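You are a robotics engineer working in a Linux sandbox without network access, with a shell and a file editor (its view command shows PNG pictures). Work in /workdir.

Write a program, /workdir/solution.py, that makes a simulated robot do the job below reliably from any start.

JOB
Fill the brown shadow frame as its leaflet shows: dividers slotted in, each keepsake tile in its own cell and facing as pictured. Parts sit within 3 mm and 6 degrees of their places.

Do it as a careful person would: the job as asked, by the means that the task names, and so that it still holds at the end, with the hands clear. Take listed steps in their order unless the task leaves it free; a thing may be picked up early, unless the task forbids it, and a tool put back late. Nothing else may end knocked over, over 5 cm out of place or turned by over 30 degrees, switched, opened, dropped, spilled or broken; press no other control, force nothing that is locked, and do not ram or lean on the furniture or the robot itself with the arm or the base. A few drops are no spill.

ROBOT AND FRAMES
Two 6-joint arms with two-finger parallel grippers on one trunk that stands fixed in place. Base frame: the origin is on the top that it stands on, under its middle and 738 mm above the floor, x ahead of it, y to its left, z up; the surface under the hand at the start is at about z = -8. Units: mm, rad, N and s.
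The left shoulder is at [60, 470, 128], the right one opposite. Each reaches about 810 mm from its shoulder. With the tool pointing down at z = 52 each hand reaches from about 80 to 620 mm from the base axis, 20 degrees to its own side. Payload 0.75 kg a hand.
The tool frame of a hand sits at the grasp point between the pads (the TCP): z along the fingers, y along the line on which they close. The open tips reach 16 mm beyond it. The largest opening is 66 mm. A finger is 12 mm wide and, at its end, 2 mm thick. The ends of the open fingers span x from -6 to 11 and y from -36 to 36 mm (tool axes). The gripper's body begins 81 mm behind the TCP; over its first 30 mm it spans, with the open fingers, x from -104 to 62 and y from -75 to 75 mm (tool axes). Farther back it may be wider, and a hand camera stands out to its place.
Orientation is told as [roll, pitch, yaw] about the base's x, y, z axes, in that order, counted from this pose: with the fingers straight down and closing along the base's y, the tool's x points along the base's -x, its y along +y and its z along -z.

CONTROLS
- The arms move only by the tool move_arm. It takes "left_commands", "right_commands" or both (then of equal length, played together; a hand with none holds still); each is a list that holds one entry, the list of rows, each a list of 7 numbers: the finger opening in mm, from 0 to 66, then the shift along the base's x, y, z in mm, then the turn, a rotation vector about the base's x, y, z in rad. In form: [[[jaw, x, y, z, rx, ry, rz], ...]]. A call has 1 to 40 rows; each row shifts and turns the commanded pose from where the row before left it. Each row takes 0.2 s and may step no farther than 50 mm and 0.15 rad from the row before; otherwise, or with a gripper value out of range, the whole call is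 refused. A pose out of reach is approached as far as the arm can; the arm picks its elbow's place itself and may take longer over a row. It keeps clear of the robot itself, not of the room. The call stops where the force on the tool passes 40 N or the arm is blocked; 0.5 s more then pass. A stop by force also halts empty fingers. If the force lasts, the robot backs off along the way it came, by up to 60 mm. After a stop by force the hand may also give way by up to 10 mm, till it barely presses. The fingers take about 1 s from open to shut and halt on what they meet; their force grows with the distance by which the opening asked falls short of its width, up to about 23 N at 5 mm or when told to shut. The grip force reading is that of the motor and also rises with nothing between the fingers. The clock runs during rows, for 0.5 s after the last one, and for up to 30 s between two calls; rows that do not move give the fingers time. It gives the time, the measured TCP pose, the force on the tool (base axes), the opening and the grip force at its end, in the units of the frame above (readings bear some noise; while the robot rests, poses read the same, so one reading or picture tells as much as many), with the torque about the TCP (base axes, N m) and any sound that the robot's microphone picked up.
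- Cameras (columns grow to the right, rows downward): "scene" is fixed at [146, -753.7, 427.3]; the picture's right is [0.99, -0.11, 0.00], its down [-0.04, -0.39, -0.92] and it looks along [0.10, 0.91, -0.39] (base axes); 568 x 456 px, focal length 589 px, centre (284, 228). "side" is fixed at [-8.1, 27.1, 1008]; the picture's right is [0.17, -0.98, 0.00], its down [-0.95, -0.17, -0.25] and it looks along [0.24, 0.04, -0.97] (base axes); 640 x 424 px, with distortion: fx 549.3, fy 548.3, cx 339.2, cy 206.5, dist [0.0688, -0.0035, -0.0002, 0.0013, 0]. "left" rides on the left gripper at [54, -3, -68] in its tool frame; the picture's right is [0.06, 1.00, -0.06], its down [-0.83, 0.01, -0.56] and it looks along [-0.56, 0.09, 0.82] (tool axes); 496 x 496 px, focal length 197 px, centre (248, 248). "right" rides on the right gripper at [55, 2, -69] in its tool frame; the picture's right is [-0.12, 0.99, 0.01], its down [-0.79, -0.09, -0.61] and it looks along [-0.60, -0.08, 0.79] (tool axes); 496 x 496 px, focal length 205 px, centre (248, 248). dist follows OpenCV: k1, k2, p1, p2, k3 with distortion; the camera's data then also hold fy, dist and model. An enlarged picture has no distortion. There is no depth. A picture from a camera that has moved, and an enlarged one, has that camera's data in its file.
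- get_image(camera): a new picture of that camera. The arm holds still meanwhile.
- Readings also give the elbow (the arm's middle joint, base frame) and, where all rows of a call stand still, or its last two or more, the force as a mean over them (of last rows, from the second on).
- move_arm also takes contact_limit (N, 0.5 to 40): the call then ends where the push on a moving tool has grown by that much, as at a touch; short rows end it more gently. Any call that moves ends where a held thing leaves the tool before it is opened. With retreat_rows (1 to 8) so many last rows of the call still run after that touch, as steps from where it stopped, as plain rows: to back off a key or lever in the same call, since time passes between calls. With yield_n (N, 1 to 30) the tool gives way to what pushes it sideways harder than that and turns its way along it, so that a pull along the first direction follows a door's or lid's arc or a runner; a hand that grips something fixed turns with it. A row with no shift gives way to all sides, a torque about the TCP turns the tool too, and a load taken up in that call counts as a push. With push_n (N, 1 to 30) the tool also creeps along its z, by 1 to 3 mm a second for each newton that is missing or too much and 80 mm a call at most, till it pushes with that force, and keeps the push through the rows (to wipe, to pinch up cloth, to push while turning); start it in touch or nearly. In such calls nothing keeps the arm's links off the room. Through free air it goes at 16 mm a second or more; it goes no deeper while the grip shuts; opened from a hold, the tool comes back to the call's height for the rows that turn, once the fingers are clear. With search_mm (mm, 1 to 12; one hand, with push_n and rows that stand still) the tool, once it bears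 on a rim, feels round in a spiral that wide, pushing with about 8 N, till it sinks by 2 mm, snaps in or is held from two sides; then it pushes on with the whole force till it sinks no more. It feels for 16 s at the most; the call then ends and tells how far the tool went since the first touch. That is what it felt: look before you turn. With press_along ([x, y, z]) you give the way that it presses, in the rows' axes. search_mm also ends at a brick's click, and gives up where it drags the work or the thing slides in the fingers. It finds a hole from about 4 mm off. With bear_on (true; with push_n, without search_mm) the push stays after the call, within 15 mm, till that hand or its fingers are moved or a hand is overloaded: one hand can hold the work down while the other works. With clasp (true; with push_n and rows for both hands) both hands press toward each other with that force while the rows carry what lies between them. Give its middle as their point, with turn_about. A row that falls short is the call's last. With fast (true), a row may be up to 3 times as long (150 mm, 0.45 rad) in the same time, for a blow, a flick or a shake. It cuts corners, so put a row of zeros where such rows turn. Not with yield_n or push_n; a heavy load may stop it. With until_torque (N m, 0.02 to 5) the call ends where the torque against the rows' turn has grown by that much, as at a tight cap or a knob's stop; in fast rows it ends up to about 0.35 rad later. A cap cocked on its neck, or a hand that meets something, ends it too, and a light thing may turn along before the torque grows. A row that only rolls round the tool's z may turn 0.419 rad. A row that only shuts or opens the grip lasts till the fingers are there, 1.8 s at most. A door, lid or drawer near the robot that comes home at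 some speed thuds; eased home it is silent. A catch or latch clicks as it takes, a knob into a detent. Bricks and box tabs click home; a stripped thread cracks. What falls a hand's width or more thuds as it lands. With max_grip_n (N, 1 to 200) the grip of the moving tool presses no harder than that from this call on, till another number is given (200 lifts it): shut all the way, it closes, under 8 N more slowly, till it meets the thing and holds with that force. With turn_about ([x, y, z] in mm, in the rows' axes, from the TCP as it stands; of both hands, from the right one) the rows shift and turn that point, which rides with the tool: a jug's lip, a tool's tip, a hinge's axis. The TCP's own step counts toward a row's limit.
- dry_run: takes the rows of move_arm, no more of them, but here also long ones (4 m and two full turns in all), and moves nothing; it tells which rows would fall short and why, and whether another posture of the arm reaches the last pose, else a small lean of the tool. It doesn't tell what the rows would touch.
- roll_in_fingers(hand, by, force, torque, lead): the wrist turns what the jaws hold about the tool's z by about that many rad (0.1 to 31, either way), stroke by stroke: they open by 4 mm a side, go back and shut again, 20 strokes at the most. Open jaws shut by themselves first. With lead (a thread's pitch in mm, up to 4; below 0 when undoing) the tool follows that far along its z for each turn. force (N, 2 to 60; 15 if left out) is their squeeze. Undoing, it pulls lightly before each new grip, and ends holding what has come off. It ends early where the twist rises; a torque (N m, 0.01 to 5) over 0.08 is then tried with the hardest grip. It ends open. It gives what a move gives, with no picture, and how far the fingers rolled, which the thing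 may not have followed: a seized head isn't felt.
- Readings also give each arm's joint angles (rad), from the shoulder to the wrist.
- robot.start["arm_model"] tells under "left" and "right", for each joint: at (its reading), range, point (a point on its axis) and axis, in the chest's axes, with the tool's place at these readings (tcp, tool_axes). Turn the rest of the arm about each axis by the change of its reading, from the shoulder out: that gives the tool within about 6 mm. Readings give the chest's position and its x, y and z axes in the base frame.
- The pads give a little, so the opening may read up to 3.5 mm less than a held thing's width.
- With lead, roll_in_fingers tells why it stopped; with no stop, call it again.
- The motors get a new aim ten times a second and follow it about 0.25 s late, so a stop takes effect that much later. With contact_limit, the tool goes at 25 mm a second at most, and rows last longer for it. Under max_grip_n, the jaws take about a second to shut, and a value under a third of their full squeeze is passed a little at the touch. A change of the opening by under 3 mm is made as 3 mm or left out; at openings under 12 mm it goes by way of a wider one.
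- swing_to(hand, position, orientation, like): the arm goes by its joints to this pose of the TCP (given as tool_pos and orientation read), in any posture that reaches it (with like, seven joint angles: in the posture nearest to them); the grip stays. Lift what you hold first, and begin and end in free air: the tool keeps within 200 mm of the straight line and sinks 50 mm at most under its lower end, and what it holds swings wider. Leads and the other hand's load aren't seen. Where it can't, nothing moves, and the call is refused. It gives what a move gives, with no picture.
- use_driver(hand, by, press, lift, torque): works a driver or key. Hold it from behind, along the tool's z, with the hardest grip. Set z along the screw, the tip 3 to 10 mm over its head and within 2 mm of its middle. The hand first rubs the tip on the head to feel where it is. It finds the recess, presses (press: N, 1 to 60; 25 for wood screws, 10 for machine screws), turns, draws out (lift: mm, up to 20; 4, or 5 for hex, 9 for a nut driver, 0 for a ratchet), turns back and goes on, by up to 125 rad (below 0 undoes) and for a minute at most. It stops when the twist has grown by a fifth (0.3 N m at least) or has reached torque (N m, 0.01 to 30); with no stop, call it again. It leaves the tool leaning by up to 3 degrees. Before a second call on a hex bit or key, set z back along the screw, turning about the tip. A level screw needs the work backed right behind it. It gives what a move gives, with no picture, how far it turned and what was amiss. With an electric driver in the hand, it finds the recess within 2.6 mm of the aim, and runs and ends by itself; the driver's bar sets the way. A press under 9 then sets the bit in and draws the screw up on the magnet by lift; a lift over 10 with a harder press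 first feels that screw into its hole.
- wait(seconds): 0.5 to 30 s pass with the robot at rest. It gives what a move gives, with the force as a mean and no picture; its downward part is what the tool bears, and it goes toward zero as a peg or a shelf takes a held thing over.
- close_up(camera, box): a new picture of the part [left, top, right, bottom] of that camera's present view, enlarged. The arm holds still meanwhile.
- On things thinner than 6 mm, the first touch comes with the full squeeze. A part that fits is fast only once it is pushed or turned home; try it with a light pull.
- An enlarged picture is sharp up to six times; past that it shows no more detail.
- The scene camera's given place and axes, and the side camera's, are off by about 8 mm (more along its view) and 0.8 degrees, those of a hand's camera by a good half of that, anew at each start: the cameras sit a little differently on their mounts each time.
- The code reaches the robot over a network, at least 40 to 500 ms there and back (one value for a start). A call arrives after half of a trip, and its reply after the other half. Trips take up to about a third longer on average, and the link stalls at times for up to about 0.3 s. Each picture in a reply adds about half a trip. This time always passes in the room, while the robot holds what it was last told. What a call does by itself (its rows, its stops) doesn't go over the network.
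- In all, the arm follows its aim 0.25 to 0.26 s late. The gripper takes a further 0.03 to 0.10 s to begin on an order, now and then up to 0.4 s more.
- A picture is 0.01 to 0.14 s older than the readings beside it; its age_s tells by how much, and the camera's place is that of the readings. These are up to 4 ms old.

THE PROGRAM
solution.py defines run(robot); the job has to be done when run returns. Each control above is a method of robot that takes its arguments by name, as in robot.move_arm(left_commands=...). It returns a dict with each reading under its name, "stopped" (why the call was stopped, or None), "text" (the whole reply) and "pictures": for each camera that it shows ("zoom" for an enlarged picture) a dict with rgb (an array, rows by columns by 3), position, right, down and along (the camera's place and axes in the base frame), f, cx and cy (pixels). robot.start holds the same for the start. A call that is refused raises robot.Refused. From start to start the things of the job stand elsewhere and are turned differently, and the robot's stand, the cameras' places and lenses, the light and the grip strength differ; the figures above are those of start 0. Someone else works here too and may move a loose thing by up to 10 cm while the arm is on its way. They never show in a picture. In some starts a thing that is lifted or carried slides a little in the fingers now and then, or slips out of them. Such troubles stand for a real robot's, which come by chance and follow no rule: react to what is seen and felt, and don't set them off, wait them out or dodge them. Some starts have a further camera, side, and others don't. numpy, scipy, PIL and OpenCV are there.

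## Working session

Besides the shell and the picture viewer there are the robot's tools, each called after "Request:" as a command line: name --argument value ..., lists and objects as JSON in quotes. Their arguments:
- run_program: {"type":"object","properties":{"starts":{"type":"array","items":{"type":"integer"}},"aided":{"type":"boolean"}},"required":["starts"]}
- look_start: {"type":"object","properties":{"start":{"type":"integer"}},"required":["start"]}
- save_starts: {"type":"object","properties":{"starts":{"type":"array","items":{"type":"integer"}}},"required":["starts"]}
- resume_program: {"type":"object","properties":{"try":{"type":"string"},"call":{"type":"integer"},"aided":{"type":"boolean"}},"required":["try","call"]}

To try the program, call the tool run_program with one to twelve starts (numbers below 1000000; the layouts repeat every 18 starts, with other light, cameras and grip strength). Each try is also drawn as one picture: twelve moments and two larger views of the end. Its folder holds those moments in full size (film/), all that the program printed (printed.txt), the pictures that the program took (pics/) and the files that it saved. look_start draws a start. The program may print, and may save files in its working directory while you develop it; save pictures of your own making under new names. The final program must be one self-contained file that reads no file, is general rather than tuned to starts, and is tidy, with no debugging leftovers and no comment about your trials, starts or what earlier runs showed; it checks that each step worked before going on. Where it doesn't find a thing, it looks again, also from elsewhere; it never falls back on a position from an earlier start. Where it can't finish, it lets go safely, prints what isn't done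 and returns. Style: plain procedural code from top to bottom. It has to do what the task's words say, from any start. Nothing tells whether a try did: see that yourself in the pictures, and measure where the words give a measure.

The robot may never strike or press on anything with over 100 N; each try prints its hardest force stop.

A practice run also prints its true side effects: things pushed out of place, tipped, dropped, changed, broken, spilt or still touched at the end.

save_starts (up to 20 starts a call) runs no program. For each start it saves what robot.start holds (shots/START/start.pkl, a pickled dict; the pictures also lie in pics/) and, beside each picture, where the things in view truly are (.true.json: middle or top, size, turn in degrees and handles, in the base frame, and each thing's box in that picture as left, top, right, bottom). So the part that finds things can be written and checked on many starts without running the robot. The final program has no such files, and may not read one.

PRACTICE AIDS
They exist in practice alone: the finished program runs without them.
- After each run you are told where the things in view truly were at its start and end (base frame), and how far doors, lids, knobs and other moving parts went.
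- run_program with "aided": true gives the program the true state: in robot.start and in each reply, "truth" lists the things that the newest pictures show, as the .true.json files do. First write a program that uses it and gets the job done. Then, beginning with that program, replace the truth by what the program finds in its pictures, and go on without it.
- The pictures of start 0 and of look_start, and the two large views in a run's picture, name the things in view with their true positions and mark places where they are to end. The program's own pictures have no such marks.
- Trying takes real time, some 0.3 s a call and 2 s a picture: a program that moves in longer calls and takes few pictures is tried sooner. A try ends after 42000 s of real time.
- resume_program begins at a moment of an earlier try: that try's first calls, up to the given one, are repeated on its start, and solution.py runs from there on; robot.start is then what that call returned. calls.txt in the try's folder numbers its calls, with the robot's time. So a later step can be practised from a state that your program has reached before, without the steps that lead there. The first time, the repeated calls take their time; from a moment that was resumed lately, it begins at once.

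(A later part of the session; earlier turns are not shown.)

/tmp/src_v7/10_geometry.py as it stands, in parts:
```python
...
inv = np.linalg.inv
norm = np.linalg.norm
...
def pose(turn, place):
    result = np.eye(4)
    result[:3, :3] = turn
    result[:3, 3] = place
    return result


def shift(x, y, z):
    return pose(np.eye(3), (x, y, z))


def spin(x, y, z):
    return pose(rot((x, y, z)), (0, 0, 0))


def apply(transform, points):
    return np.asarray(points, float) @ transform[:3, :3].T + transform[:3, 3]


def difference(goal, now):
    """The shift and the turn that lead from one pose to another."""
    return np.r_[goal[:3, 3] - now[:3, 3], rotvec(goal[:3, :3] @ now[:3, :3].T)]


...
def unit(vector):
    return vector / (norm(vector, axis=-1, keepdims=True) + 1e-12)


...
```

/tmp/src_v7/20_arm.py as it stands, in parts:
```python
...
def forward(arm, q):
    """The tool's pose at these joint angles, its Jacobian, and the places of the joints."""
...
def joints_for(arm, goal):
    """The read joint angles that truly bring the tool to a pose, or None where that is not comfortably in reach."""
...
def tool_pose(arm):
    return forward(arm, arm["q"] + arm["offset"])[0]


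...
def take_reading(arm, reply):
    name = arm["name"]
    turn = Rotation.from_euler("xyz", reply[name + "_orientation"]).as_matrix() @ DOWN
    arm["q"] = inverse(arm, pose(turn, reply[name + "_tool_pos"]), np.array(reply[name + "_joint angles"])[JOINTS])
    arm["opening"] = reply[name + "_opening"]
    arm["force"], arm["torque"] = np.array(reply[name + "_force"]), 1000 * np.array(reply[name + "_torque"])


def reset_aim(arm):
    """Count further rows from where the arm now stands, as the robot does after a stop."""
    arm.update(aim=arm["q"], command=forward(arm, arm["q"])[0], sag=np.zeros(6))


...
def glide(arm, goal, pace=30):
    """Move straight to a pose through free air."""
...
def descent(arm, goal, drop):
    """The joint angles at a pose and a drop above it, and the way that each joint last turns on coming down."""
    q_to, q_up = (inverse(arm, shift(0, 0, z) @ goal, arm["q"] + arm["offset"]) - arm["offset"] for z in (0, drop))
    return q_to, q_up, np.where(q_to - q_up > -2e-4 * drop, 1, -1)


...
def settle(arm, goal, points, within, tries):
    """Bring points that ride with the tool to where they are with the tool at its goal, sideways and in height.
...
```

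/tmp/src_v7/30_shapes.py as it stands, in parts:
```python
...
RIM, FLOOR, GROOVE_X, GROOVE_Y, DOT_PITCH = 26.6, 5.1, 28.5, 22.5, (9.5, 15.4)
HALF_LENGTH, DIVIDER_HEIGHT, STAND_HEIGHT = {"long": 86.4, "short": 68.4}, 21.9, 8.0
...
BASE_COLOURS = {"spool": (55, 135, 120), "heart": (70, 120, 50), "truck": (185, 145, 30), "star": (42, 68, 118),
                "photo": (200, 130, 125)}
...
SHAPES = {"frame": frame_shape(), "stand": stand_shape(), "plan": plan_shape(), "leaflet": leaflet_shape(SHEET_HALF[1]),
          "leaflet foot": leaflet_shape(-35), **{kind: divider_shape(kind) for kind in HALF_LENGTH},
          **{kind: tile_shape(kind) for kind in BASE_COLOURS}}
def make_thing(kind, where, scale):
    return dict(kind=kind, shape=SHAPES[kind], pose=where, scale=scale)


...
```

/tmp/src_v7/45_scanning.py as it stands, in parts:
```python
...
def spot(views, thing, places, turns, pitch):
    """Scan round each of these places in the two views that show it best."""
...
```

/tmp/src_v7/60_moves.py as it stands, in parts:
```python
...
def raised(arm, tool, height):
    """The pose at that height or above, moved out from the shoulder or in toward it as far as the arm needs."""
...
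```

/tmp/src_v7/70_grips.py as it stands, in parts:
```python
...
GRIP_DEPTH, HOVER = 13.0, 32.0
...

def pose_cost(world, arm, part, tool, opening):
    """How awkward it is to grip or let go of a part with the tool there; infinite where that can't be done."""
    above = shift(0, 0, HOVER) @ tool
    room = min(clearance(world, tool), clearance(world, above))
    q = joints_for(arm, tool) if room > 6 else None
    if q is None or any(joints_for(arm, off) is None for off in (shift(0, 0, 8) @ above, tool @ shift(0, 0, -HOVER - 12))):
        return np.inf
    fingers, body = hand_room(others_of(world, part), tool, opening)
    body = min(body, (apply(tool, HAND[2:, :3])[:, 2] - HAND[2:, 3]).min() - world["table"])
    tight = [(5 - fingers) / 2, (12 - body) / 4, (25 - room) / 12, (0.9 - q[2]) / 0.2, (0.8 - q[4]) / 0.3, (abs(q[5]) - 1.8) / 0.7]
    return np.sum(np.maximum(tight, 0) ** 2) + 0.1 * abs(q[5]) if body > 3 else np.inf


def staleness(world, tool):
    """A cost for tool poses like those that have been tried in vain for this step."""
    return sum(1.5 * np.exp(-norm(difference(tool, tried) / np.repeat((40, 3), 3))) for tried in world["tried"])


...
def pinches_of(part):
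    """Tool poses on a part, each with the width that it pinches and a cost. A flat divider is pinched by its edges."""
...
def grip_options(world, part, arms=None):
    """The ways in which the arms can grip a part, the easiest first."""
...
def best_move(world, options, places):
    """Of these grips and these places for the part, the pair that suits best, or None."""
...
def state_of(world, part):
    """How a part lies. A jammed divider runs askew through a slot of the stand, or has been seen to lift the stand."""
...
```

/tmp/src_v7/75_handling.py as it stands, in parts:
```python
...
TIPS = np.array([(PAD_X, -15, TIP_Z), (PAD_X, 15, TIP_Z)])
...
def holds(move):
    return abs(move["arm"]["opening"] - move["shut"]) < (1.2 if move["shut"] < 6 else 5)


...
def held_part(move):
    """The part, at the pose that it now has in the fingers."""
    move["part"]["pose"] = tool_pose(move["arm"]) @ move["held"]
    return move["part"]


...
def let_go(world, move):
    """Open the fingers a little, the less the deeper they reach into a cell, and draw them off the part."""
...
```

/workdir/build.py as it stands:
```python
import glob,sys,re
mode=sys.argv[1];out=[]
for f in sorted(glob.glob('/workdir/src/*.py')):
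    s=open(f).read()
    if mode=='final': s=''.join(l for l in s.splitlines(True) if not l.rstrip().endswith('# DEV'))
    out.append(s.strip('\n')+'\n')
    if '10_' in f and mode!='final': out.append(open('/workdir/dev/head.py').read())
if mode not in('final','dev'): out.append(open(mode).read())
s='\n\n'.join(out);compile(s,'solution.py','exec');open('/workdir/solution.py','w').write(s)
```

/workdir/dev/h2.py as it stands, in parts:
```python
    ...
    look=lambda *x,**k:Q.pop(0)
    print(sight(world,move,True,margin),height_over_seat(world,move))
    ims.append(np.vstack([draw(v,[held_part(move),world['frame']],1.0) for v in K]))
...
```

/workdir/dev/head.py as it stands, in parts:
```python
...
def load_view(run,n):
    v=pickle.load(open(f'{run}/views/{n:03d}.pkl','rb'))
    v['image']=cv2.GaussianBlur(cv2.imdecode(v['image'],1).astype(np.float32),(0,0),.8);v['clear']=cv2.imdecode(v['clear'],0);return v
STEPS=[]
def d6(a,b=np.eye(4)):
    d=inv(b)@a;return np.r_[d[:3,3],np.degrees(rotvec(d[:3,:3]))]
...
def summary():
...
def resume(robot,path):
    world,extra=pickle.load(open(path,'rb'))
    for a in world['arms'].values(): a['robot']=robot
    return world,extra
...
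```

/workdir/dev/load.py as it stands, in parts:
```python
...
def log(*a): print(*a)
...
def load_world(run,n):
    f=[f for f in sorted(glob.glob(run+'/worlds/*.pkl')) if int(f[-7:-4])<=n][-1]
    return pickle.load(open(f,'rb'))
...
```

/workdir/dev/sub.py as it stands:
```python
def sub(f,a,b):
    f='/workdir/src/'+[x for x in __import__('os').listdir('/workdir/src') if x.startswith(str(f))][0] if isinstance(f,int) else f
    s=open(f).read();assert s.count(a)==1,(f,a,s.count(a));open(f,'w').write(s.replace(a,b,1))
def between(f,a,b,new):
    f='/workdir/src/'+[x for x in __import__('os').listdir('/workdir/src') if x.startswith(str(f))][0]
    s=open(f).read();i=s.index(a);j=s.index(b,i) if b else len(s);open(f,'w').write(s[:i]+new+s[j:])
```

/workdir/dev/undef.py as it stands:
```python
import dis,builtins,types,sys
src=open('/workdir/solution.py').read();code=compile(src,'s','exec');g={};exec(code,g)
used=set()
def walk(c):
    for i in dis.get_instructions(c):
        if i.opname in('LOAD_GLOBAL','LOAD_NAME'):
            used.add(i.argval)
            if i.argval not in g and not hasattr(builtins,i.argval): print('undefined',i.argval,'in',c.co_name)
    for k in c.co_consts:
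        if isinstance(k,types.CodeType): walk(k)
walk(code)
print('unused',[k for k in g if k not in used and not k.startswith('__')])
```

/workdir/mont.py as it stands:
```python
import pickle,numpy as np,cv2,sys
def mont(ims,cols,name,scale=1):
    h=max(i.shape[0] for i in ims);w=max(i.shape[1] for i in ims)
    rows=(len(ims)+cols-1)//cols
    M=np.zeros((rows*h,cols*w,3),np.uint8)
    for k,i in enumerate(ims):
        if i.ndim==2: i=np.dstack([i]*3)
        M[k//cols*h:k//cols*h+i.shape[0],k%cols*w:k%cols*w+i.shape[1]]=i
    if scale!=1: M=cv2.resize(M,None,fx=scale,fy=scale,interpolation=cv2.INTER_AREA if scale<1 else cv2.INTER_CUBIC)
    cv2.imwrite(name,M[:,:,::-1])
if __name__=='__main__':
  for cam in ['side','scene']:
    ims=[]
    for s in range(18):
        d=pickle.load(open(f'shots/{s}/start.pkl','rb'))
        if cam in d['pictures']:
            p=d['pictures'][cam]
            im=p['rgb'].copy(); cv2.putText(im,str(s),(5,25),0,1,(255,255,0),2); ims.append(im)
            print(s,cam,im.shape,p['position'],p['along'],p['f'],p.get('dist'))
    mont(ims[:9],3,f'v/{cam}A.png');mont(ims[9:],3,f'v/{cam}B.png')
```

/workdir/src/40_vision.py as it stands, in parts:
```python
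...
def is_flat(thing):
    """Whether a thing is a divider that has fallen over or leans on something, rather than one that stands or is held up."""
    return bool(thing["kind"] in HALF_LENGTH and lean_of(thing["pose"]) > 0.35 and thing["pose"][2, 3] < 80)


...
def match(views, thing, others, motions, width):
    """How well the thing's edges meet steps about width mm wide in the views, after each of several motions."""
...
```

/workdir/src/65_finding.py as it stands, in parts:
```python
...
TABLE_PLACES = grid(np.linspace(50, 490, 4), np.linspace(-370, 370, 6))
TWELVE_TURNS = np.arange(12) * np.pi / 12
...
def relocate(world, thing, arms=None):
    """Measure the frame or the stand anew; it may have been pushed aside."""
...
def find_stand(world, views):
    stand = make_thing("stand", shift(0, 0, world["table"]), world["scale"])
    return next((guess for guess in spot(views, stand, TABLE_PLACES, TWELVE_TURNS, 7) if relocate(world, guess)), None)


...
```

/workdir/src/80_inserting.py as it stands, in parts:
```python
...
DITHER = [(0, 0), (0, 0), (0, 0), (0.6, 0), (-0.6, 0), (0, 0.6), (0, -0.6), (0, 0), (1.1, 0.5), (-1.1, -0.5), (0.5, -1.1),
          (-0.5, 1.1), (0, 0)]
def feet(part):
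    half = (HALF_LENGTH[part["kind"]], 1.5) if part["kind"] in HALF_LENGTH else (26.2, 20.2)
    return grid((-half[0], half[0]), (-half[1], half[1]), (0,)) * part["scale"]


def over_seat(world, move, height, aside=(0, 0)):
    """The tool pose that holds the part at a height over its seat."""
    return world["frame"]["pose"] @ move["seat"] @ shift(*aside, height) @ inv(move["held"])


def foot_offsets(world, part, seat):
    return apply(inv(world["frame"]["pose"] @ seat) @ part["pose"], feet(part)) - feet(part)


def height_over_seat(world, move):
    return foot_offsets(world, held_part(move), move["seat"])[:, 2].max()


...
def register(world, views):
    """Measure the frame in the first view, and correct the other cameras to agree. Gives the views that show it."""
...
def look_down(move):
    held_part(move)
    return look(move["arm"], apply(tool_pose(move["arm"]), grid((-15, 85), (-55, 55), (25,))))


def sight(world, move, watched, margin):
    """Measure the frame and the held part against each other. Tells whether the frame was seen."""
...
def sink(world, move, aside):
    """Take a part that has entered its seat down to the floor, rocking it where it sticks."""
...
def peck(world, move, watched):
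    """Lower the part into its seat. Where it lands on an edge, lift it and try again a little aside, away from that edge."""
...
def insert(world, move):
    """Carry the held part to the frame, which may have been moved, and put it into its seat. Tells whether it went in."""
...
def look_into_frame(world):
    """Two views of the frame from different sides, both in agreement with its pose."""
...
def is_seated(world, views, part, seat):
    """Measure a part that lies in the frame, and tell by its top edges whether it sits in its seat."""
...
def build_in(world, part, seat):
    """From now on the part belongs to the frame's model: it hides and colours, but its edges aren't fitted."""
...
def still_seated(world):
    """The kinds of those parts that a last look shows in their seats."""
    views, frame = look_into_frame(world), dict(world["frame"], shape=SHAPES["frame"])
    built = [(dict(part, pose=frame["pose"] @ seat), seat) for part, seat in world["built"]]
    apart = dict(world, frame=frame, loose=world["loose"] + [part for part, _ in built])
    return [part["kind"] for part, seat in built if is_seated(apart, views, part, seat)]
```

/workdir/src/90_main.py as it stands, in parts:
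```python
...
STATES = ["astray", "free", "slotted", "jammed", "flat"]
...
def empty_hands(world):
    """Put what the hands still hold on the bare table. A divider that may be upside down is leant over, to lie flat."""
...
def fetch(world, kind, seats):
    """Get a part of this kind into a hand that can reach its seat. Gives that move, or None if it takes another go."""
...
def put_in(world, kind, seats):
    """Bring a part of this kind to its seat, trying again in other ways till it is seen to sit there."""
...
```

```bash
cd /workdir && cat > dev/h3.py <<'EOF'
import glob,re,pickle,numpy as np,os
rows=[]
for f in sorted(glob.glob('runs/0[4-6]*/log.txt')):
    run=os.path.dirname(f);L=open(f).read().split('\n');kind=None;k=0
    for i,l in enumerate(L):
        if l.startswith('== pick'): kind=l.split()[2];k=0
        m=re.match(r'  peck \[.*?\] (\d+) \[(.*)\]',l)
        if m:
            n=next((int(x.split()[1]) for x in L[i+1:i+14] if x.startswith('    frame')),None)
            if n and os.path.exists(f'{run}/views/{n:03d}.pkl'):
                q=pickle.load(open(f'{run}/views/{n:03d}.pkl','rb'))['q']
                nxt=next((x for x in L[i+1:] if x.startswith(('  peck','  sink','set down','== pick'))),'')
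                rows.append((q[2],int(m.group(1)),kind in('long','short'),nxt.startswith('  sink'),k,q[4]))
R=np.array(rows,float);print(len(R))
for d in (1,0):
  for a,b in zip((0,.5,.6,.7,.8,.9,1.1,1.4,1.8),(.5,.6,.7,.8,.9,1.1,1.4,1.8,4)):
    r=R[(R[:,0]>=a)&(R[:,0]<b)&(R[:,2]==d)]
    if len(r): print(d,a,b,len(r),'first',(r[:,4]==0).sum(),'tries',r[:,1].mean().round(1),'all9',(r[:,1]==8).mean().round(2),'in',r[:,3].mean().round(2))
EOF
python3 dev/h3.py; sed -i 's/^    print(sight(world,move,True,margin),height_over_seat(world,move))/    print(sight(world,move,True,margin),height_over_seat(world,move),arm["q"],arm["offset"],descent(arm,over_seat(world,move,24.5),8))/' dev/h2.py; python3 dev/h2.py | grep "True\|False"; python3 - <<'EOF'
exec(open('/workdir/dev/load.py').read())
world,_=load_world('runs/060_start141',62);a=world['arms']['right'];print(a['range'])
for e in (0,.1,.2,.3,.4,.5,.6,.7,.8,.9):
    P=forward(a,np.array([1.2,1.1,e,0,1.8,0]))[2];print(e,norm(P[4]-P[1]))
EOF
```

```text
586
1 0.7 0.8 7 first 7 tries 5.1 all9 0.57 in 0.43
1 0.8 0.9 15 first 15 tries 4.8 all9 0.4 in 0.67
1 0.9 1.1 42 first 42 tries 4.4 all9 0.29 in 0.45
1 1.1 1.4 54 first 54 tries 3.2 all9 0.17 in 0.74
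1 1.4 1.8 158 first 158 tries 3.6 all9 0.13 in 0.67
1 1.8 4 23 first 23 tries 3.7 all9 0.22 in 0.91
0 0 0.5 2 first 2 tries 2.5 all9 0.0 in 0.0
0 0.5 0.6 1 first 1 tries 2.0 all9 0.0 in 0.0
0 0.6 0.7 1 first 1 tries 8.0 all9 1.0 in 1.0
0 0.7 0.8 21 first 21 tries 6.1 all9 0.57 in 0.62
0 0.8 0.9 43 first 43 tries 4.7 all9 0.35 in 0.56
0 0.9 1.1 60 first 60 tries 4.2 all9 0.25 in 0.83
0 1.1 1.4 57 first 57 tries 3.1 all9 0.12 in 0.91
0 1.4 1.8 64 first 64 tries 2.8 all9 0.09 in 0.92
0 1.8 4 38 first 38 tries 2.4 all9 0.05 in 0.97
True 31.612090146545718 [ 1.26  0.96  0.61 -0.02  1.57 -0.41] [-0.01 -0.    0.    0.03 -0.01 -0.02] (array([ 1.25,  0.87,  0.79,  0.  ,  1.42, -0.42]), array([ 1.25,  0.87,  0.77,  0.  ,  1.44, -0.42]), array([ 1,  1,  1,  1, -1,  1]))
True 21.817575709576268 [ 1.25  0.87  0.81  0.01  1.39 -0.43] [-0.01 -0.    0.    0.03 -0.01 -0.02] (array([ 1.26,  0.97,  0.6 , -0.04,  1.59, -0.41]), array([ 1.26,  0.97,  0.57, -0.04,  1.62, -0.41]), array([ 1,  1,  1,  1, -1,  1]))
True 21.93761429179981 [ 1.26  0.97  0.63 -0.04  1.56 -0.41] [-0.01 -0.    0.    0.03 -0.01 -0.02] (array([ 1.27,  1.17,  0.2 , -0.06,  1.86, -0.4 ]), array([ 1.27,  1.02,  0.48, -0.06,  1.74, -0.4 ]), array([ 1,  1, -1, -1,  1, -1]))
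False 3.913986827092849 [ 1.27  1.08  0.47 -0.06  1.76 -0.4 ] [-0.01 -0.    0.    0.03 -0.01 -0.02] (array([ 1.27,  1.24,  0.05, -0.07,  1.94, -0.41]), array([ 1.27,  1.23,  0.07, -0.07,  1.95, -0.41]), array([ 1,  1, -1,  1, -1,  1]))
[[-3.05  3.05]
 [-1.82  1.22]
 [ 0.03  3.11]
 [-3.05  3.05]
 [-1.83  2.2 ]
 [-3.05  3.05]]
0 602.9771565411202
0.1 605.1858419208191
0.2 605.8820197132616
0.3 605.0639493473299
0.4 602.7336761479802
0.5 598.8970262399569
0.6 593.5635920318983
0.7 586.7467083197321
0.8 578.4634190736721
0.9 568.7344349988315
```

```bash
cd /workdir && cp -r src /tmp/src_v8 && cat > dev/h4.py <<'EOF'
exec(open('/workdir/dev/load.py').read())
import multiprocessing as mp
src=open('/workdir/src/70_grips.py').read();i=src.index('def pose_cost');j=src.index('def staleness');PC=src[i:j]
def one(f):
    try:
        world,(kind,seats,parts)=pickle.load(open(f,'rb'))
    except Exception as e: return None
    if world['tried'] or not parts: return None
    parts=[p for p in parts if not is_flat(p)]
    if not parts: return None
    st=min((state_of(world,p) for p in parts),key=STATES.index);parts=[p for p in parts if state_of(world,p)==st]
    places=[world['frame']['pose']@s for s in seats];out=[]
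    for t in ('0.9','1.0'):
        exec(PC.replace('(0.9 - q[2])',f'({t} - q[2])'),globals())
        o=[x for p in parts for x in grip_options(world,p)];m=best_move(world,o,places)
        if not m: return None
        awk=m['cost']>(min(x['cost'] for x in o)+6 if kind in HALF_LENGTH else 2)
        out.append((round(m['cost'],1),bool(awk),round(joints_for(m['arm'],shift(0,0,25)@m['place']@m['grip'])[2],2),round(np.arccos(-m['grip'][2,2]),2)))
    return f[5:],kind,out
F=sorted(glob.glob('runs/05[5-7]*/worlds/*.pkl'))
with mp.Pool(min(8,mp.cpu_count())) as P: R=[r for r in P.map(one,F) if r]
print(len(R))
for k in (0,1): print(sum(r[2][k][1] for r in R),np.histogram([r[2][k][2] for r in R if not r[2][k][1]],(0,.6,.7,.8,.9,1,4))[0])
for r in R:
    if r[2][0][1:]!=r[2][1][1:] and not r[2][0][1]: print(r[0],r[1],np.array(r[2],float).tolist())
EOF
nproc; OMP_NUM_THREADS=1 OPENBLAS_NUM_THREADS=1 timeout 560 python3 dev/h4.py
```

```text
2
209
29 [  0   3   7  16  16 138]
34 [  0   0   1  15  18 141]
056_start102/worlds/126.pkl star [[1.9, 0.0, 0.86, 0.25], [2.1, 1.0, 0.86, 0.25]]
056_start103/worlds/065.pkl short [[0.3, 0.0, 0.78, 0.0], [0.7, 0.0, 0.81, 0.0]]
056_start103/worlds/085.pkl spool [[1.9, 0.0, 0.75, 0.25], [2.2, 1.0, 1.68, 0.5]]
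056_start110/worlds/151.pkl truck [[0.1, 0.0, 0.85, 0.0], [0.1, 0.0, 1.08, 0.0]]
056_start90/worlds/110.pkl star [[1.2, 0.0, 1.73, 0.0], [1.4, 0.0, 1.95, 0.25]]
056_start94/worlds/091.pkl spool [[0.6, 0.0, 0.74, 0.0], [1.3, 0.0, 0.94, 0.25]]
056_start96/worlds/107.pkl photo [[1.7, 0.0, 0.74, 0.25], [2.5, 1.0, 0.74, 0.25]]
057_start100/worlds/076.pkl spool [[1.0, 0.0, 0.67, 0.0], [1.4, 0.0, 0.86, 0.25]]
057_start106/worlds/097.pkl truck [[1.0, 0.0, 0.66, 0.0], [1.7, 0.0, 1.1, 0.25]]
057_start107/worlds/109.pkl star [[1.9, 0.0, 0.69, 0.25], [2.9, 1.0, 0.85, 0.5]]
057_start112/worlds/099.pkl spool [[0.7, 0.0, 0.71, 0.0], [1.3, 0.0, 0.91, 0.25]]
057_start123/worlds/060.pkl short [[1.6, 0.0, 1.89, 0.25], [1.9, 0.0, 1.06, 0.25]]
057_start128/worlds/101.pkl truck [[0.1, 0.0, 0.82, 0.0], [0.1, 0.0, 1.11, 0.0]]
057_start93/worlds/091.pkl truck [[1.9, 0.0, 0.7, 0.25], [2.3, 1.0, 0.94, 0.5]]
```

```bash
cd /workdir && python3 - <<'EOF'
import sys;sys.path.insert(0,'dev')
from sub import sub,between
sub(70,"(0.9 - q[2]) / 0.2","(1.0 - q[2]) / 0.2")
sub(20,'''def lower(arm, goal, shake=0.0):''','''def can_settle(arm, goal):
    return all(joints_for(arm, shift(0, 0, z) @ goal) is not None for z in (0, 8))


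def lower(arm, goal, shake=0.0):''')
sub(20,'''    for n in range(tries):
        rise''','''    for n in range(tries if can_settle(arm, goal) else 0):
        rise''')
sub(75,'''    settle(arm, shift(*upward * (GRIP_DEPTH + 6)) @ goal, TIPS, (1.0, 1.5), 7)
    return lower(arm, goal)''','''    above = shift(*upward * (GRIP_DEPTH + 6)) @ goal
    settle(arm, above, TIPS, (1.0, 1.5), 7)
    return can_settle(arm, above) and lower(arm, goal)''')
between(80,"def peck(","def insert(",'''def peck(world, move, watched):
    """Lower the part into its seat. Where it lands on an edge, lift it and try again a little aside, away from that edge."""
    arm, part, rim, drift = move["arm"], move["part"], (RIM - FLOOR) * world["scale"], np.zeros(2)
    for dither in DITHER:
        aside = drift + dither
        if not can_settle(arm, over_seat(world, move, rim + 3, aside)):
            log("  out of reach")  # DEV
            break
        settle(arm, over_seat(world, move, rim + 3, aside), apply(move["held"], feet(part)), (0.55, 1.2), 9)
        log("  peck", aside, STEPS[-1][1], d6(held_part(move)["pose"], world["frame"]["pose"] @ move["seat"]))  # DEV
        lower(arm, over_seat(world, move, rim - 6, aside))
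        if not holds(move):
            break
        seen = sight(world, move, watched, 0.08)
        if height_over_seat(world, move) < rim - 3 and sink(world, move, aside):
            return True
        tipped = (inv(world["frame"]["pose"] @ move["seat"]) @ part["pose"])[:2, 2]
        drift += 0.7 * unit(tipped) * (norm(tipped) > 0.03 and part["kind"] in BASE_COLOURS)
        if not seen or norm(difference(move["held"], inv(move["grip"]))[3:]) > 0.4:
            break
    return False


def comes_free(world, move):
    """Lift a part that didn't go in, and tell whether it left the frame behind. If not, it is lowered again."""
    arm, down = move["arm"], tool_pose(move["arm"])
    lowest = foot_offsets(world, held_part(move), move["seat"])[:, 2].min()
    glide(arm, raised(arm, down, down[2, 3] + RIM + 8 - lowest), 10)
    if not holds(move) or register(world, [look_down(move)]):
        return True
    log("  wedged")  # DEV
    lower(arm, down)
    held_part(move)
    return False


''')
sub(80,'''Tells whether it went in."""''','''Tells whether it stays there."""''')
sub(80,"                return peck(world, move, watched)\n","                return peck(world, move, watched) or not comes_free(world, move)\n")
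sub(80,"def look_into_frame(world):","def look_into_frame(world, ahead=-20):")
sub(80,"side * across + (-20, 0, 280)","side * across + (ahead, 0, 280)")
between(80,"def still_seated(",None,'''def still_seated(world):
    """The kinds of those parts that a last look shows in their seats. If not all are, it looks again from elsewhere."""
    seated = []
    for ahead in (-20, 30, -70):
        views, frame = look_into_frame(world, ahead), dict(world["frame"], shape=SHAPES["frame"])
        built = [(dict(part, pose=frame["pose"] @ seat), seat) for part, seat in world["built"]]
        apart = dict(world, frame=frame, loose=world["loose"] + [part for part, _ in built])
        seated = max(seated, [part["kind"] for part, seat in built if is_seated(apart, views, part, seat)], key=len)
        if len(seated) == len(built):
            break
    return seated
''')
sub(90,'''        move = fetch(world, kind, seats)
        if move:
            move["seat"] = inv(world["frame"]["pose"]) @ move["place"]
            if insert(world, move):
                let_go(world, move)
        empty_hands(world)
''','''        move = fetch(world, kind, seats)
        if move:
            move["seat"] = inv(world["frame"]["pose"]) @ move["place"]
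            if insert(world, move):
                let_go(world, move)
        empty_hands(world)
''')
sub(90,'''                build_in(world, part, seat)
                return True
    return False
''','''                build_in(world, part, seat)
                return True
        if move and not (relocate(world, world["frame"]) or find_frame_again(world)):
            print("The frame can't be found any more.")
            break
    return False
''')
sub(65,'''def find_stand(world, views):
    stand = make_thing("stand", shift(0, 0, world["table"]), world["scale"])
    return next((guess for guess in spot(views, stand, TABLE_PLACES, TWELVE_TURNS, 7) if relocate(world, guess)), None)
''','''def find_stand(world, views):
    stand = make_thing("stand", shift(0, 0, world["table"]), world["scale"])
    return next((guess for guess in spot(views, stand, TABLE_PLACES, TWELVE_TURNS, 7) if relocate(world, guess)), None)
''')
sub(90,'''not (relocate(world, world["frame"]) or find_frame_again(world))''','''not relocate(world, world["frame"])''')
EOF
grep -h "^relocate frame" runs/0[45]*/log.txt | awk '{print $5}' | sort -n | awk '{printf "%.2f ", $1}'; echo; cat src/45_scanning.py | sed -n 1,60p
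```

```text
0.09 0.12 0.14 0.16 0.17 0.19 0.23 0.27 0.28 0.30 0.32 0.36 0.38 0.38 0.39 0.39 0.39 0.40 0.40 0.41 0.41 0.42 0.42 0.42 0.43 0.43 0.43 0.43 0.44 0.44 0.44 0.45 0.45 0.46 0.46 0.46 0.46 0.46 0.46 0.46 0.47 0.48 0.48 0.48 0.48 0.48 0.49 0.49 0.49 0.51 0.51 0.88 0.89 0.96 0.97 
# ---------------------------------------------------------------- scanning pictures for things


def likeness_map(picture, clear, pattern):
    """How much each part of a picture looks like a pattern, from -1 to 1; faint and hidden parts count for less."""
    tone, pattern = tones(picture), tones(pattern)
    tone[~clear] = np.median(tone[clear], axis=0) if clear.any() else 0
    tone, pattern = tone - tone.mean((0, 1)), pattern - pattern.mean((0, 1))
    strength = cv2.matchTemplate(tone, pattern, cv2.TM_CCORR) / np.sum(pattern ** 2)
    return cv2.matchTemplate(tone, pattern, cv2.TM_CCOEFF_NORMED) * np.clip(2 * np.abs(strength), 0, 1)


def scan(view, thing, others, reach, turns, pitch):
    """Copies of a thing, shifted and turned over the table to wherever the view looks like it."""
    eye, middle, found = view["pose"][:3, 3], corners(thing).mean(0), []
    blur = 0.4 * pitch * view["f"] / norm(middle - eye)
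    view = dict(view, image=cv2.GaussianBlur(view["image"], (0, 0), blur))
    for turn in turns:
        turned = dict(thing, pose=nudged(thing["pose"], np.r_[0, 0, 0, 0, 0, turn], middle))
        plane = shift(*middle) @ spin(0, 0, yaw_of(turned["pose"]))
        ways = corners(turned) - eye
        outline = apply(inv(plane), eye + ways * (middle[2] - eye[2]) / ways[:, 2:])
        half, extra = (np.abs(outline[:, :2]).max(0) / pitch).astype(int) + 3, int(reach / pitch)
        xs, ys = (np.arange(-n, n + 1) * pitch for n in half)
        points = apply(plane, grid(ys, xs, (0,))[:, (1, 0, 2)])
        pattern = cast([turned] + others, eye, unit(points - eye))[1].reshape(len(ys), len(xs), 3)
        picture, clear = plane_picture(view, plane, *(np.arange(-n, n + 1) * pitch for n in half + extra))
        likeness = likeness_map(picture, clear, cv2.GaussianBlur(pattern, (0, 0), 0.7))
        for row, column in np.argwhere((likeness > 0.28) & (likeness == cv2.dilate(likeness, np.ones((7, 21))))):
            step = plane[:3, :3] @ (column - extra, row - extra, 0) * pitch
            found.append(dict(turned, pose=shift(*step) @ turned["pose"], likeness=float(likeness[row, column])))
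    return found


def stripes(views, place, flat, scale):
    """Dividers that rest at the height of a place, wherever the views show a pale stripe with their length and notches."""
    xs, ys, found = np.arange(-220, 221, 2), np.arange(-140, 141), []
    top, inner = (3 * scale, int(9.5 * scale)) if flat else (DIVIDER_HEIGHT * scale, 0)
    posture = shift(0, DIVIDER_HEIGHT * scale / 2, top / 2) @ ON_EDGE if flat else np.eye(4)
    along = np.abs(np.arange(-100, 101, 2)) / scale
    patterns = {"long": (along < HALF_LENGTH["long"]) - 6.0 * (np.abs(along - GROOVE_X) < 2),
                "short": (along < HALF_LENGTH["short"]) - 6.0 * flat * (np.abs(along - GROOVE_Y) < 2)}
    for turn in np.arange(0, np.pi, 0.016):
        plane, paleness = shift(*place) @ spin(0, 0, turn), -0.4
        for view in views:
            picture, clear = plane_picture(view, plane @ shift(0, 0, top), xs, ys)
            light = np.moveaxis(np.log(picture + 25), -1, 0).copy()
            steps = [(np.roll(light, side * inner, 1) - np.roll(light, side * (inner + 3 + flat), 1)).max(0) for side in (-1, 1)]
            paleness += np.clip(np.minimum(*steps) / 0.12, 0, 1) * clear / len(views)
        for kind, pattern in patterns.items():
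            likeness = cv2.filter2D(paleness, -1, pattern[None], borderType=cv2.BORDER_CONSTANT)
            for row, column in np.argwhere((likeness > 21) & (likeness == cv2.dilate(likeness, np.ones((9, 61))))):
                where = plane @ shift(xs[column], ys[row], 0) @ posture
                found.append(dict(make_thing(kind, where, scale), likeness=likeness[row, column]))
    return found


def same_place(thing, other):
    offset = (middle_of(thing) - middle_of(other)) @ rot((0, 0, yaw_of(other["pose"])))
    return np.all(np.abs(offset[:2]) < ((100, 8) if thing["kind"] in HALF_LENGTH else 30))
```

```bash
cd /workdir && grep "^relocate frame" runs/0[3-6]*/log.txt | awk '{print $1,$3,substr($4,1,4),substr($5,1,4)}' | sed 's/runs.//; s/.log.txt:relocate//' | awk '{if($1!=p){printf "\n%s: ",$1;p=$1} printf "%s(%s,%s) ",$2,$3,$4}' | cut -c1-400; echo
cat > dev/h5.py <<'EOF'
exec(open('/workdir/dev/load.py').read())
# relocate a partly filled frame on wide views from the logs
import re
rng=np.random.default_rng(0);out=[]
for run in sorted(glob.glob('runs/057*'))[:8]:
    W=sorted(glob.glob(run+'/worlds/*.pkl'));row=[];seen=set()
    for f in W:
        world,_=pickle.load(open(f,'rb'));k=len(world['built'])
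        if k not in (2,4,6,8) or k in seen: continue
        seen.add(k)
        N=[int(l.split()[2]) for l in open(run+'/log.txt') if l.startswith('seated?') and l.split()[2].isdigit() and int(l.split()[2])<int(f[-7:-4])]
        v=load_view(run,N[-1]);visit=lambda *a,**k:v;S=[];log=lambda *a:S.append(round(a[4],2))
        fr=dict(world['frame']);fr['pose']=shift(*rng.uniform(-60,60,2),0)@fr['pose']@spin(0,0,rng.uniform(-.3,.3))
        ok=relocate(world,fr);row.append((k,ok,S[:3],round(norm(d6(fr['pose'],world['frame']['pose'])),1)))
    print(run,row)
EOF
timeout 500 python3 dev/h5.py | sed 's/np.float64//g'
```

```text
044_start59: 94(0.30,0.32) 95(0.44,0.29) 273(0.30,0.42) 
044_start62: 72(0.51,0.45) 73(0.30,0.39) 74(0.50,0.27) 82(0.49,0.44) 83(0.31,0.37) 84(0.48,0.42) 92(0.49,0.46) 93(0.48,0.40) 94(0.42,0.49) 102(0.49,0.44) 103(0.47,0.40) 104(0.42,0.48) 112(0.51,0.46) 113(0.30,0.45) 114(0.49,0.42) 122(0.49,0.45) 123(0.30,0.46) 124(0.50,0.26) 135(0.49,0.46) 136(0.48,0.41) 137(0.42,0.49) 148(0.52,0.48) 149(0.30,0.38) 150(0.49,0.43) 161(0.48,0.45) 162(0.47,0.35) 163(0.
044_start66: 259(0.28,0.16) 260(0.28,0.18) 265(0.28,0.39) 266(0.28,0.40) 267(0.28,0.47) 286(0.31,0.42) 287(0.28,0.43) 288(0.30,0.48) 340(0.69,0.89) 
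056_start105: 120(0.34,0.14) 120(0.32,0.15) 120(0.31,0.08) 121(0.32,0.12) 121(0.29,0.23) 122(0.61,0.88) 
056_start94: 79(0.72,0.96) 
056_start99: 113(0.65,0.96) 

runs/057_start100 [(2, True, [0.89], (0.0)), (4, True, [0.87], (0.0)), (6, True, [0.78], (0.0)), (8, True, [0.73], (0.0))]
runs/057_start106 [(2, True, [0.8], (0.0)), (4, True, [0.74], (0.0)), (6, True, [0.73], (0.2)), (8, True, [0.69], (0.2))]
runs/057_start107 [(2, True, [0.9], (0.1)), (4, True, [0.89], (0.1)), (6, True, [0.91], (0.1)), (8, True, [0.85], (0.1))]
runs/057_start112 [(2, True, [0.99], (0.0)), (4, True, [0.96], (0.0)), (6, True, [0.95], (0.0)), (8, True, [0.9], (0.0))]
runs/057_start116 [(2, True, [0.98], (0.0)), (4, True, [0.97], (0.0)), (6, True, [0.95], (0.2)), (8, True, [0.96], (0.0))]
runs/057_start117 [(2, True, [0.93], (0.0)), (4, True, [0.92], (0.0)), (6, True, [0.9], (0.0)), (8, True, [0.76], (0.0))]
runs/057_start123 [(2, True, [0.89], (0.0)), (4, True, [0.94], (0.0)), (6, True, [0.92], (0.0)), (8, True, [0.9], (0.0))]
runs/057_start128 [(2, True, [0.89], (0.0)), (4, True, [0.81], (0.0)), (6, True, [0.84], (0.0)), (8, True, [0.7], (0.0))]
```

```bash
cd /workdir && python3 - <<'EOF'
import sys;sys.path.insert(0,'dev')
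from sub import sub,between
sub(20,'''def joints_for(arm, goal):''','''def reaches(arm, q, goal):
    """Whether these true joint angles bring the tool to a pose with the elbow and the wrist still well bent."""
    return np.abs(difference(goal, forward(arm, q)[0])).max() < 1e-3 and q[2] > 0.5 and q[4] > 0.2


def joints_for(arm, goal):''')
sub(20,'''    reached = np.abs(difference(goal, forward(arm, q)[0])).max() < 1e-3 and q[2] > 0.5 and q[4] > 0.2
    q = q - arm["offset"]
''','''    reached, q = reaches(arm, q, goal), q - arm["offset"]
''')
sub(20,'''    return all(joints_for(arm, shift(0, 0, z) @ goal) is not None for z in (0, 8))
''','''    """Whether the arm has room to rise a little over a pose. Near its full stretch, corrections would run away."""
    return reaches(arm, descent(arm, goal, 8)[1] + arm["offset"], shift(0, 0, 8) @ goal)
''')
EOF
cat > /tmp/t3.py <<'EOF'
def run(robot):
    world,(kind,seats,parts)=resume(robot,'/workdir/runs/060_start141/worlds/062.pkl')
    for a in world['arms'].values():
        take_reading(a,robot.start);reset_aim(a)
    arm=world['arms']['right'];arm['jaw']=0.0;arm['other']['jaw']=66.0
    world['loose']=[t for t in world['loose'] if t['kind']!='short'];world['tried']=[]
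    part=dict(make_thing('short',np.eye(4),world['scale']),sure=False);world['loose'].append(part)
    world['frame']['pose']=shift(215.3,80,world['table'])@spin(0,0,np.radians(-173.6))
    tool=tool_pose(arm);grip=pinches_of(part)[0][0]
    seat=min(seats,key=lambda s:norm(difference(world['frame']['pose']@s@grip,tool)[3:]))
    move=dict(arm=arm,part=part,grip=grip,held=inv(grip),seat=seat,width=3,edgewise=False,shut=arm['opening'],posture=np.eye(4))
    world['holding']['right']=move
    ok=insert(world,move);print('inserted',ok)
    if ok: let_go(world,move)
    empty_hands(world)
    if ok: print(is_seated(world,look_into_frame(world),part,seat))
    else: print(put_in(world,kind,seats))
    summary()
EOF
python3 build.py /tmp/t3.py
```

```text
(no output)
```

Request:
resume_program --try "059_start141" --call 330

```text
start 141: the program ran to its end; ended at 857 s after 110 calls; force stops 0; side effects: none; picture: runs/062_start141/film.png
truly, at the start (base frame, mm): shadow frame middle [214.0, 82.0, 5.0], turned -174.0 degrees; long divider middle [163.0, 283.0, 11.0], turned -52.0 degrees; short divider middle [215.0, 324.0, 11.0], turned 126.0 degrees; long divider middle [195.0, 307.0, 11.0], turned -52.0 degrees; short divider middle [254.0, 360.0, 11.0], turned 144.0 degrees; toy truck tile middle [205.0, -72.0, 10.0], turned -20.0 degrees; thread spool tile middle [289.0, -132.0, 12.0], turned 3.0 degrees; heart tile middle [53.0, -170.0, 9.0], turned -102.0 degrees; star tile middle [361.0, -49.0, 9.0], turned 144.0 degrees; photo block tile middle [375.0, -163.0, 9.0], turned 0.0 degrees; frame leaflet middle [498.0, 127.0, 124.0], turned -73.0 degrees; divider stand middle [208.0, 323.0, 0.0], turned -52.0 degrees; yellow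 album page middle [400.0, -402.0, 11.0], turned -49.0 degrees
truly, at the end (base frame, mm): shadow frame middle [212.0, 76.0, 5.0], turned -174.0 degrees; long divider middle [214.0, 54.0, 8.0], turned 6.0 degrees; short divider middle [240.0, 79.0, 8.0], turned -84.0 degrees; long divider middle [209.0, 98.0, 8.0], turned 6.0 degrees; short divider middle [254.0, 357.0, 6.0], turned 148.0 degrees; toy truck tile middle [205.0, -72.0, 10.0], turned -20.0 degrees; thread spool tile middle [289.0, -132.0, 12.0], turned 3.0 degrees; heart tile middle [53.0, -170.0, 9.0], turned -102.0 degrees; star tile middle [361.0, -49.0, 9.0], turned 144.0 degrees; photo block tile middle [375.0, -163.0, 9.0], turned 0.0 degrees; title cover middle [325.0, -467.0, 10.0], turned -49.0 degrees; yellow album page middle [400.0, -402.0, 11.0], turned -49.0 degrees; pink album page middle [250.0, -531.0, 11.0], turned -49.0 degrees; page rest middle [372.0, -521.0, 0.0], turned -49.0 degrees; frame leaflet middle [498.0, 127.0, 124.0], turned -73.0 degrees; teal album page middle [419.0, -576.0, 11.0], turned -49.0 degrees
inserted False
True
vr shL..? pics 16 cpu 25
```

```bash
cd /workdir && cut -c1-170 runs/062_start141/log.txt
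```

```text
no route right [242.73  78.92  40.79] [242.74  86.8   75.7 ]
set down True [ 128.41 -118.54   -4.49]
relocate stand 1 0.8253539800643921 0.8571428571428571 [0.11 0.36 0.1  0.02 0.04 0.02]
  divider short True 40 0.99 271 [ 136.21 -111.38   -4.93]
== pick short left 0.2 [ 49.79  12.43  10.69  -0.   127.7  126.86]
hover 4 0.93 258 [ 0.66 -0.88  2.02 -0.04 -0.08  0.29]
  pressing [ 0.5 -0.6  7.8] [ 0.04 -0.36  1.14]
  pressing [-0.1 -0.7 -0.2] [-0.21 -1.97  1.89]
shut 21.0 21.6 [-2.04 -0.23 -1.87  0.   -0.01 -0.  ]
    hold 5 [0.17 0.58] 236 [-1.03 -2.89  0.21 -1.53  0.14  2.39]
  offered 6 0.97 208 [-2.74 -0.05  0.04  1.06  0.5  -0.65]
hover 7 0.71 202 [-3.21 -0.58  2.36 -2.66  0.51  0.74]
shut 2.0 3.0 [-0.83 -0.2  -0.54 -0.   -0.   -0.  ]
    frame 8 0.83 549 [ 3.29  5.12 -0.21  0.12 -0.26 -0.66]
    frame 9 0.78 435 [-0.05 -0.22 -0.21  0.07 -0.07 -0.02]
    frame 10 0.81 772 [-1.11 -2.1  -2.71 -0.52  0.34  0.05]
    hold 9 [0.14 0.51] 328 [ 3.75  0.51 -3.31  0.57 -1.39  0.2 ]
  sight [ 4.22  0.19 25.3   0.41 -1.54  0.06] held [ 2.83  0.51 -4.06  0.57 -1.12  0.2 ]
  peck [0. 0.] 6 [-0.04  0.27 24.61  0.02 -0.12 -0.03]
    frame 11 0.8 403 [-0.08 -0.52  0.13 -0.04  0.17  0.11]
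    frame 12 0.85 801 [-1.18 -2.29 -2.77 -0.5   0.18  0.08]
    hold 11 [0.33 0.65] 319 [ 0.4  -0.16  1.   -0.23 -1.24  0.01]
  sight [ 1.16 -0.16 19.35 -0.13 -1.66 -0.11] held [ 3.22  0.35 -3.06  0.34 -2.36  0.21]
  peck [0. 0.] 7 [-0.2  -0.03 24.79  0.11  0.04  0.2 ]
    frame 13 0.78 397 [ 0.15 -0.3   0.17 -0.01 -0.08 -0.03]
    frame 14 0.86 803 [-1.25 -1.92 -3.13 -0.47  0.21  0.04]
    hold 13 [0.7 0.7] 303 [ 0.03 -0.    0.23 -0.13 -0.21  0.06]
  sight [-0.02  0.16 14.44  0.09  0.03  0.19] held [ 3.22  0.35 -3.06  0.34 -2.36  0.21]
  sink 0 [-0.22  0.2   6.22  0.02  0.01  0.16] [ 0.2 -0.7  0.7]
  sink 0 [ 0.49 -0.23 -0.09  0.02 -0.11  0.14] [0.2 0.1 2. ]
    frame 15 0.91 884 [ 0.79  1.73  0.92 -0.3   0.04 -0.04]
    frame 16 0.97 632 [-0.15 -0.6  -0.58 -0.03  0.2  -0.13]
seated? short 15 [0.88 0.85 0.84 0.85] [ 0.52 -0.28  0.3  -0.32 -0.06  0.12]
```

```bash
cd /workdir && python3 - <<'EOF'
s=open('/tmp/t3.py').read()
s=s.replace("    ok=insert(world,move);print('inserted',ok)\n","""    move['held']=inv(grip)@shift(2.2,0,-1.8)@spin(0,np.radians(-5.8),0)
    print('sight',sight(world,move,True,0))
    ok=peck(world,move,True);print('peck',ok)
    ok=ok or not comes_free(world,move);print('stays',ok)
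""")
open('/tmp/t3.py','w').write(s)
EOF
python3 build.py /tmp/t3.py
```

```text
(no output)
```

Request:
resume_program --try "059_start141" --call 330

```text
start 141: the program ran to its end; ended at 761 s after 74 calls; force stops 0; side effects: none; picture: runs/063_start141/film.png
truly, at the start (base frame, mm): shadow frame middle [214.0, 82.0, 5.0], turned -174.0 degrees; long divider middle [163.0, 283.0, 11.0], turned -52.0 degrees; short divider middle [215.0, 324.0, 11.0], turned 126.0 degrees; long divider middle [195.0, 307.0, 11.0], turned -52.0 degrees; short divider middle [254.0, 360.0, 11.0], turned 144.0 degrees; toy truck tile middle [205.0, -72.0, 10.0], turned -20.0 degrees; thread spool tile middle [289.0, -132.0, 12.0], turned 3.0 degrees; heart tile middle [53.0, -170.0, 9.0], turned -102.0 degrees; star tile middle [361.0, -49.0, 9.0], turned 144.0 degrees; photo block tile middle [375.0, -163.0, 9.0], turned 0.0 degrees; frame leaflet middle [498.0, 127.0, 124.0], turned -73.0 degrees; divider stand middle [208.0, 323.0, 0.0], turned -52.0 degrees; yellow album page middle [400.0, -402.0, 11.0], turned -49.0 degrees
truly, at the end (base frame, mm): shadow frame middle [211.0, 78.0, 5.0], turned -174.0 degrees; long divider middle [213.0, 56.0, 8.0], turned 6.0 degrees; short divider middle [239.0, 81.0, 8.0], turned -84.0 degrees; long divider middle [209.0, 100.0, 8.0], turned 6.0 degrees; short divider middle [254.0, 357.0, 6.0], turned 148.0 degrees; toy truck tile middle [205.0, -72.0, 10.0], turned -20.0 degrees; thread spool tile middle [289.0, -132.0, 12.0], turned 3.0 degrees; heart tile middle [53.0, -170.0, 9.0], turned -102.0 degrees; star tile middle [361.0, -49.0, 9.0], turned 144.0 degrees; photo block tile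 middle [375.0, -163.0, 9.0], turned 0.0 degrees; title cover middle [325.0, -467.0, 10.0], turned -49.0 degrees; yellow album page middle [400.0, -402.0, 11.0], turned -49.0 degrees; pink album page middle [250.0, -531.0, 11.0], turned -49.0 degrees; page rest middle [372.0, -521.0, 0.0], turned -49.0 degrees; frame leaflet middle [498.0, 127.0, 124.0], turned -73.0 degrees; teal album page middle [419.0, -576.0, 11.0], turned -49.0 degrees
sight True
peck False
stays False
True
vr shL.? pics 14 cpu 20
```

Request:
resume_program --try "059_start141" --call 343

```text
start 141: the program ran to its end; ended at 689 s after 27 calls; force stops 0; side effects: none; picture: runs/064_start141/film.png
truly, at the start (base frame, mm): shadow frame middle [214.0, 82.0, 5.0], turned -174.0 degrees; long divider middle [163.0, 283.0, 11.0], turned -52.0 degrees; short divider middle [215.0, 324.0, 11.0], turned 126.0 degrees; long divider middle [195.0, 307.0, 11.0], turned -52.0 degrees; short divider middle [254.0, 360.0, 11.0], turned 144.0 degrees; toy truck tile middle [205.0, -72.0, 10.0], turned -20.0 degrees; thread spool tile middle [289.0, -132.0, 12.0], turned 3.0 degrees; heart tile middle [53.0, -170.0, 9.0], turned -102.0 degrees; star tile middle [361.0, -49.0, 9.0], turned 144.0 degrees; photo block tile middle [375.0, -163.0, 9.0], turned 0.0 degrees; frame leaflet middle [498.0, 127.0, 124.0], turned -73.0 degrees; divider stand middle [208.0, 323.0, 0.0], turned -52.0 degrees; yellow album page middle [400.0, -402.0, 11.0], turned -49.0 degrees
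truly, at the end (base frame, mm): shadow frame middle [204.0, 58.0, 5.0], turned -174.0 degrees; long divider middle [206.0, 36.0, 8.0], turned 6.0 degrees; short divider middle [232.0, 61.0, 8.0], turned -84.0 degrees; long divider middle [202.0, 81.0, 8.0], turned 6.0 degrees; short divider middle [254.0, 357.0, 6.0], turned 148.0 degrees; toy truck tile middle [205.0, -72.0, 10.0], turned -20.0 degrees; thread spool tile middle [289.0, -132.0, 12.0], turned 3.0 degrees; heart tile middle [53.0, -170.0, 9.0], turned -102.0 degrees; star tile middle [361.0, -49.0, 9.0], turned 144.0 degrees; photo block tile middle [375.0, -163.0, 9.0], turned 0.0 degrees; title cover middle [325.0, -467.0, 10.0], turned -49.0 degrees; yellow album page middle [400.0, -402.0, 11.0], turned -49.0 degrees; pink album page middle [250.0, -531.0, 11.0], turned -49.0 degrees; page rest middle [372.0, -521.0, 0.0], turned -49.0 degrees; frame leaflet middle [498.0, 127.0, 124.0], turned -73.0 degrees; teal album page middle [419.0, -576.0, 11.0], turned -49.0 degrees
sight False
peck False
stays True
True
r? pics 8 cpu 4
```

```bash
cd /workdir && cut -c1-150 runs/063_start141/log.txt | head -14; echo; cut -c1-150 runs/064_start141/log.txt | head -30
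```

```text
    frame 1 0.73 315 [ 1.13  2.18 -0.05 -0.13 -0.15  0.01]
    frame 2 0.8 647 [-0.87 -2.31 -2.77 -0.12  0.12  0.  ]
    hold 1 [0.32 0.75] 303 [ 6.88  0.03 -0.83 -0.25 -0.14  0.39]
  sight [ 3.26 -0.07 16.16 -0.67 -4.98  0.34] held [ 9.13  0.03 -1.93 -0.27 -5.94  0.38]
  out of reach
    frame 3 0.77 443 [ 0.05  0.25 -0.25  0.11 -0.27  0.03]
set down True [ 130.14 -120.42   -6.74]
relocate stand 4 0.8262255787849426 0.8613445378151261 [-0.02  0.58  0.04  0.01 -0.01  0.  ]
  divider short False 40 0.96 629 [ 129.7  -120.92    2.97]
== pick short left 1.2 [  0.37  -0.    24.95  22.44  -0.   178.6 ]
hover 7 0.74 124 [-0.16 -2.22 -0.26  0.17 -0.03 -0.03]
shut 2.2 3.0 [-0.69 -0.27 -0.98 -0.   -0.01  0.  ]
    frame 8 0.93 499 [-0.05 -0.51 -0.6  -0.05  0.5   0.04]
    frame 9 0.91 368 [-0.15 -0.23  0.07 -0.01  0.1   0.04]

    frame 1 0.33 344 [ 9.4   3.21  0.23 -0.21  0.11  0.06]
  sight [-27.72   9.07   0.97   2.02   3.73  -0.46] held [ 2.2  0.  -1.8  0.  -5.8  0. ]
  out of reach
    frame 3 0.41 407 [ 1.82 -5.44 -0.37  0.14  0.11 -0.44]
  wedged
    frame 4 0.37 767 [11.91 -4.55 -9.59 -0.61  0.12 -0.38]
relocate frame 6 0.7900022268295288 0.9383350462487153 [14.12 21.92  0.89  0.06  0.07 -0.52]
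    frame 7 0.92 889 [-0.65  0.52 -0.16 -0.24 -0.28 -0.03]
    frame 8 0.87 767 [ 0.46 -0.68 -0.7  -0.07  0.08 -0.02]
seated? short 7 [0.85 0.84 0.84 0.84] [-0.05  0.19  0.26 -0.17  0.08 -0.01]
```

```bash
cd /workdir && python3 build.py final && python3 dev/undef.py; cp solution.py /tmp/final_v9.py; cp -r src /tmp/src_v9; wc -l solution.py; grep -c "DEV\|pickle\| log(" solution.py
```

```text
unused ['run']
1909 solution.py
0
```

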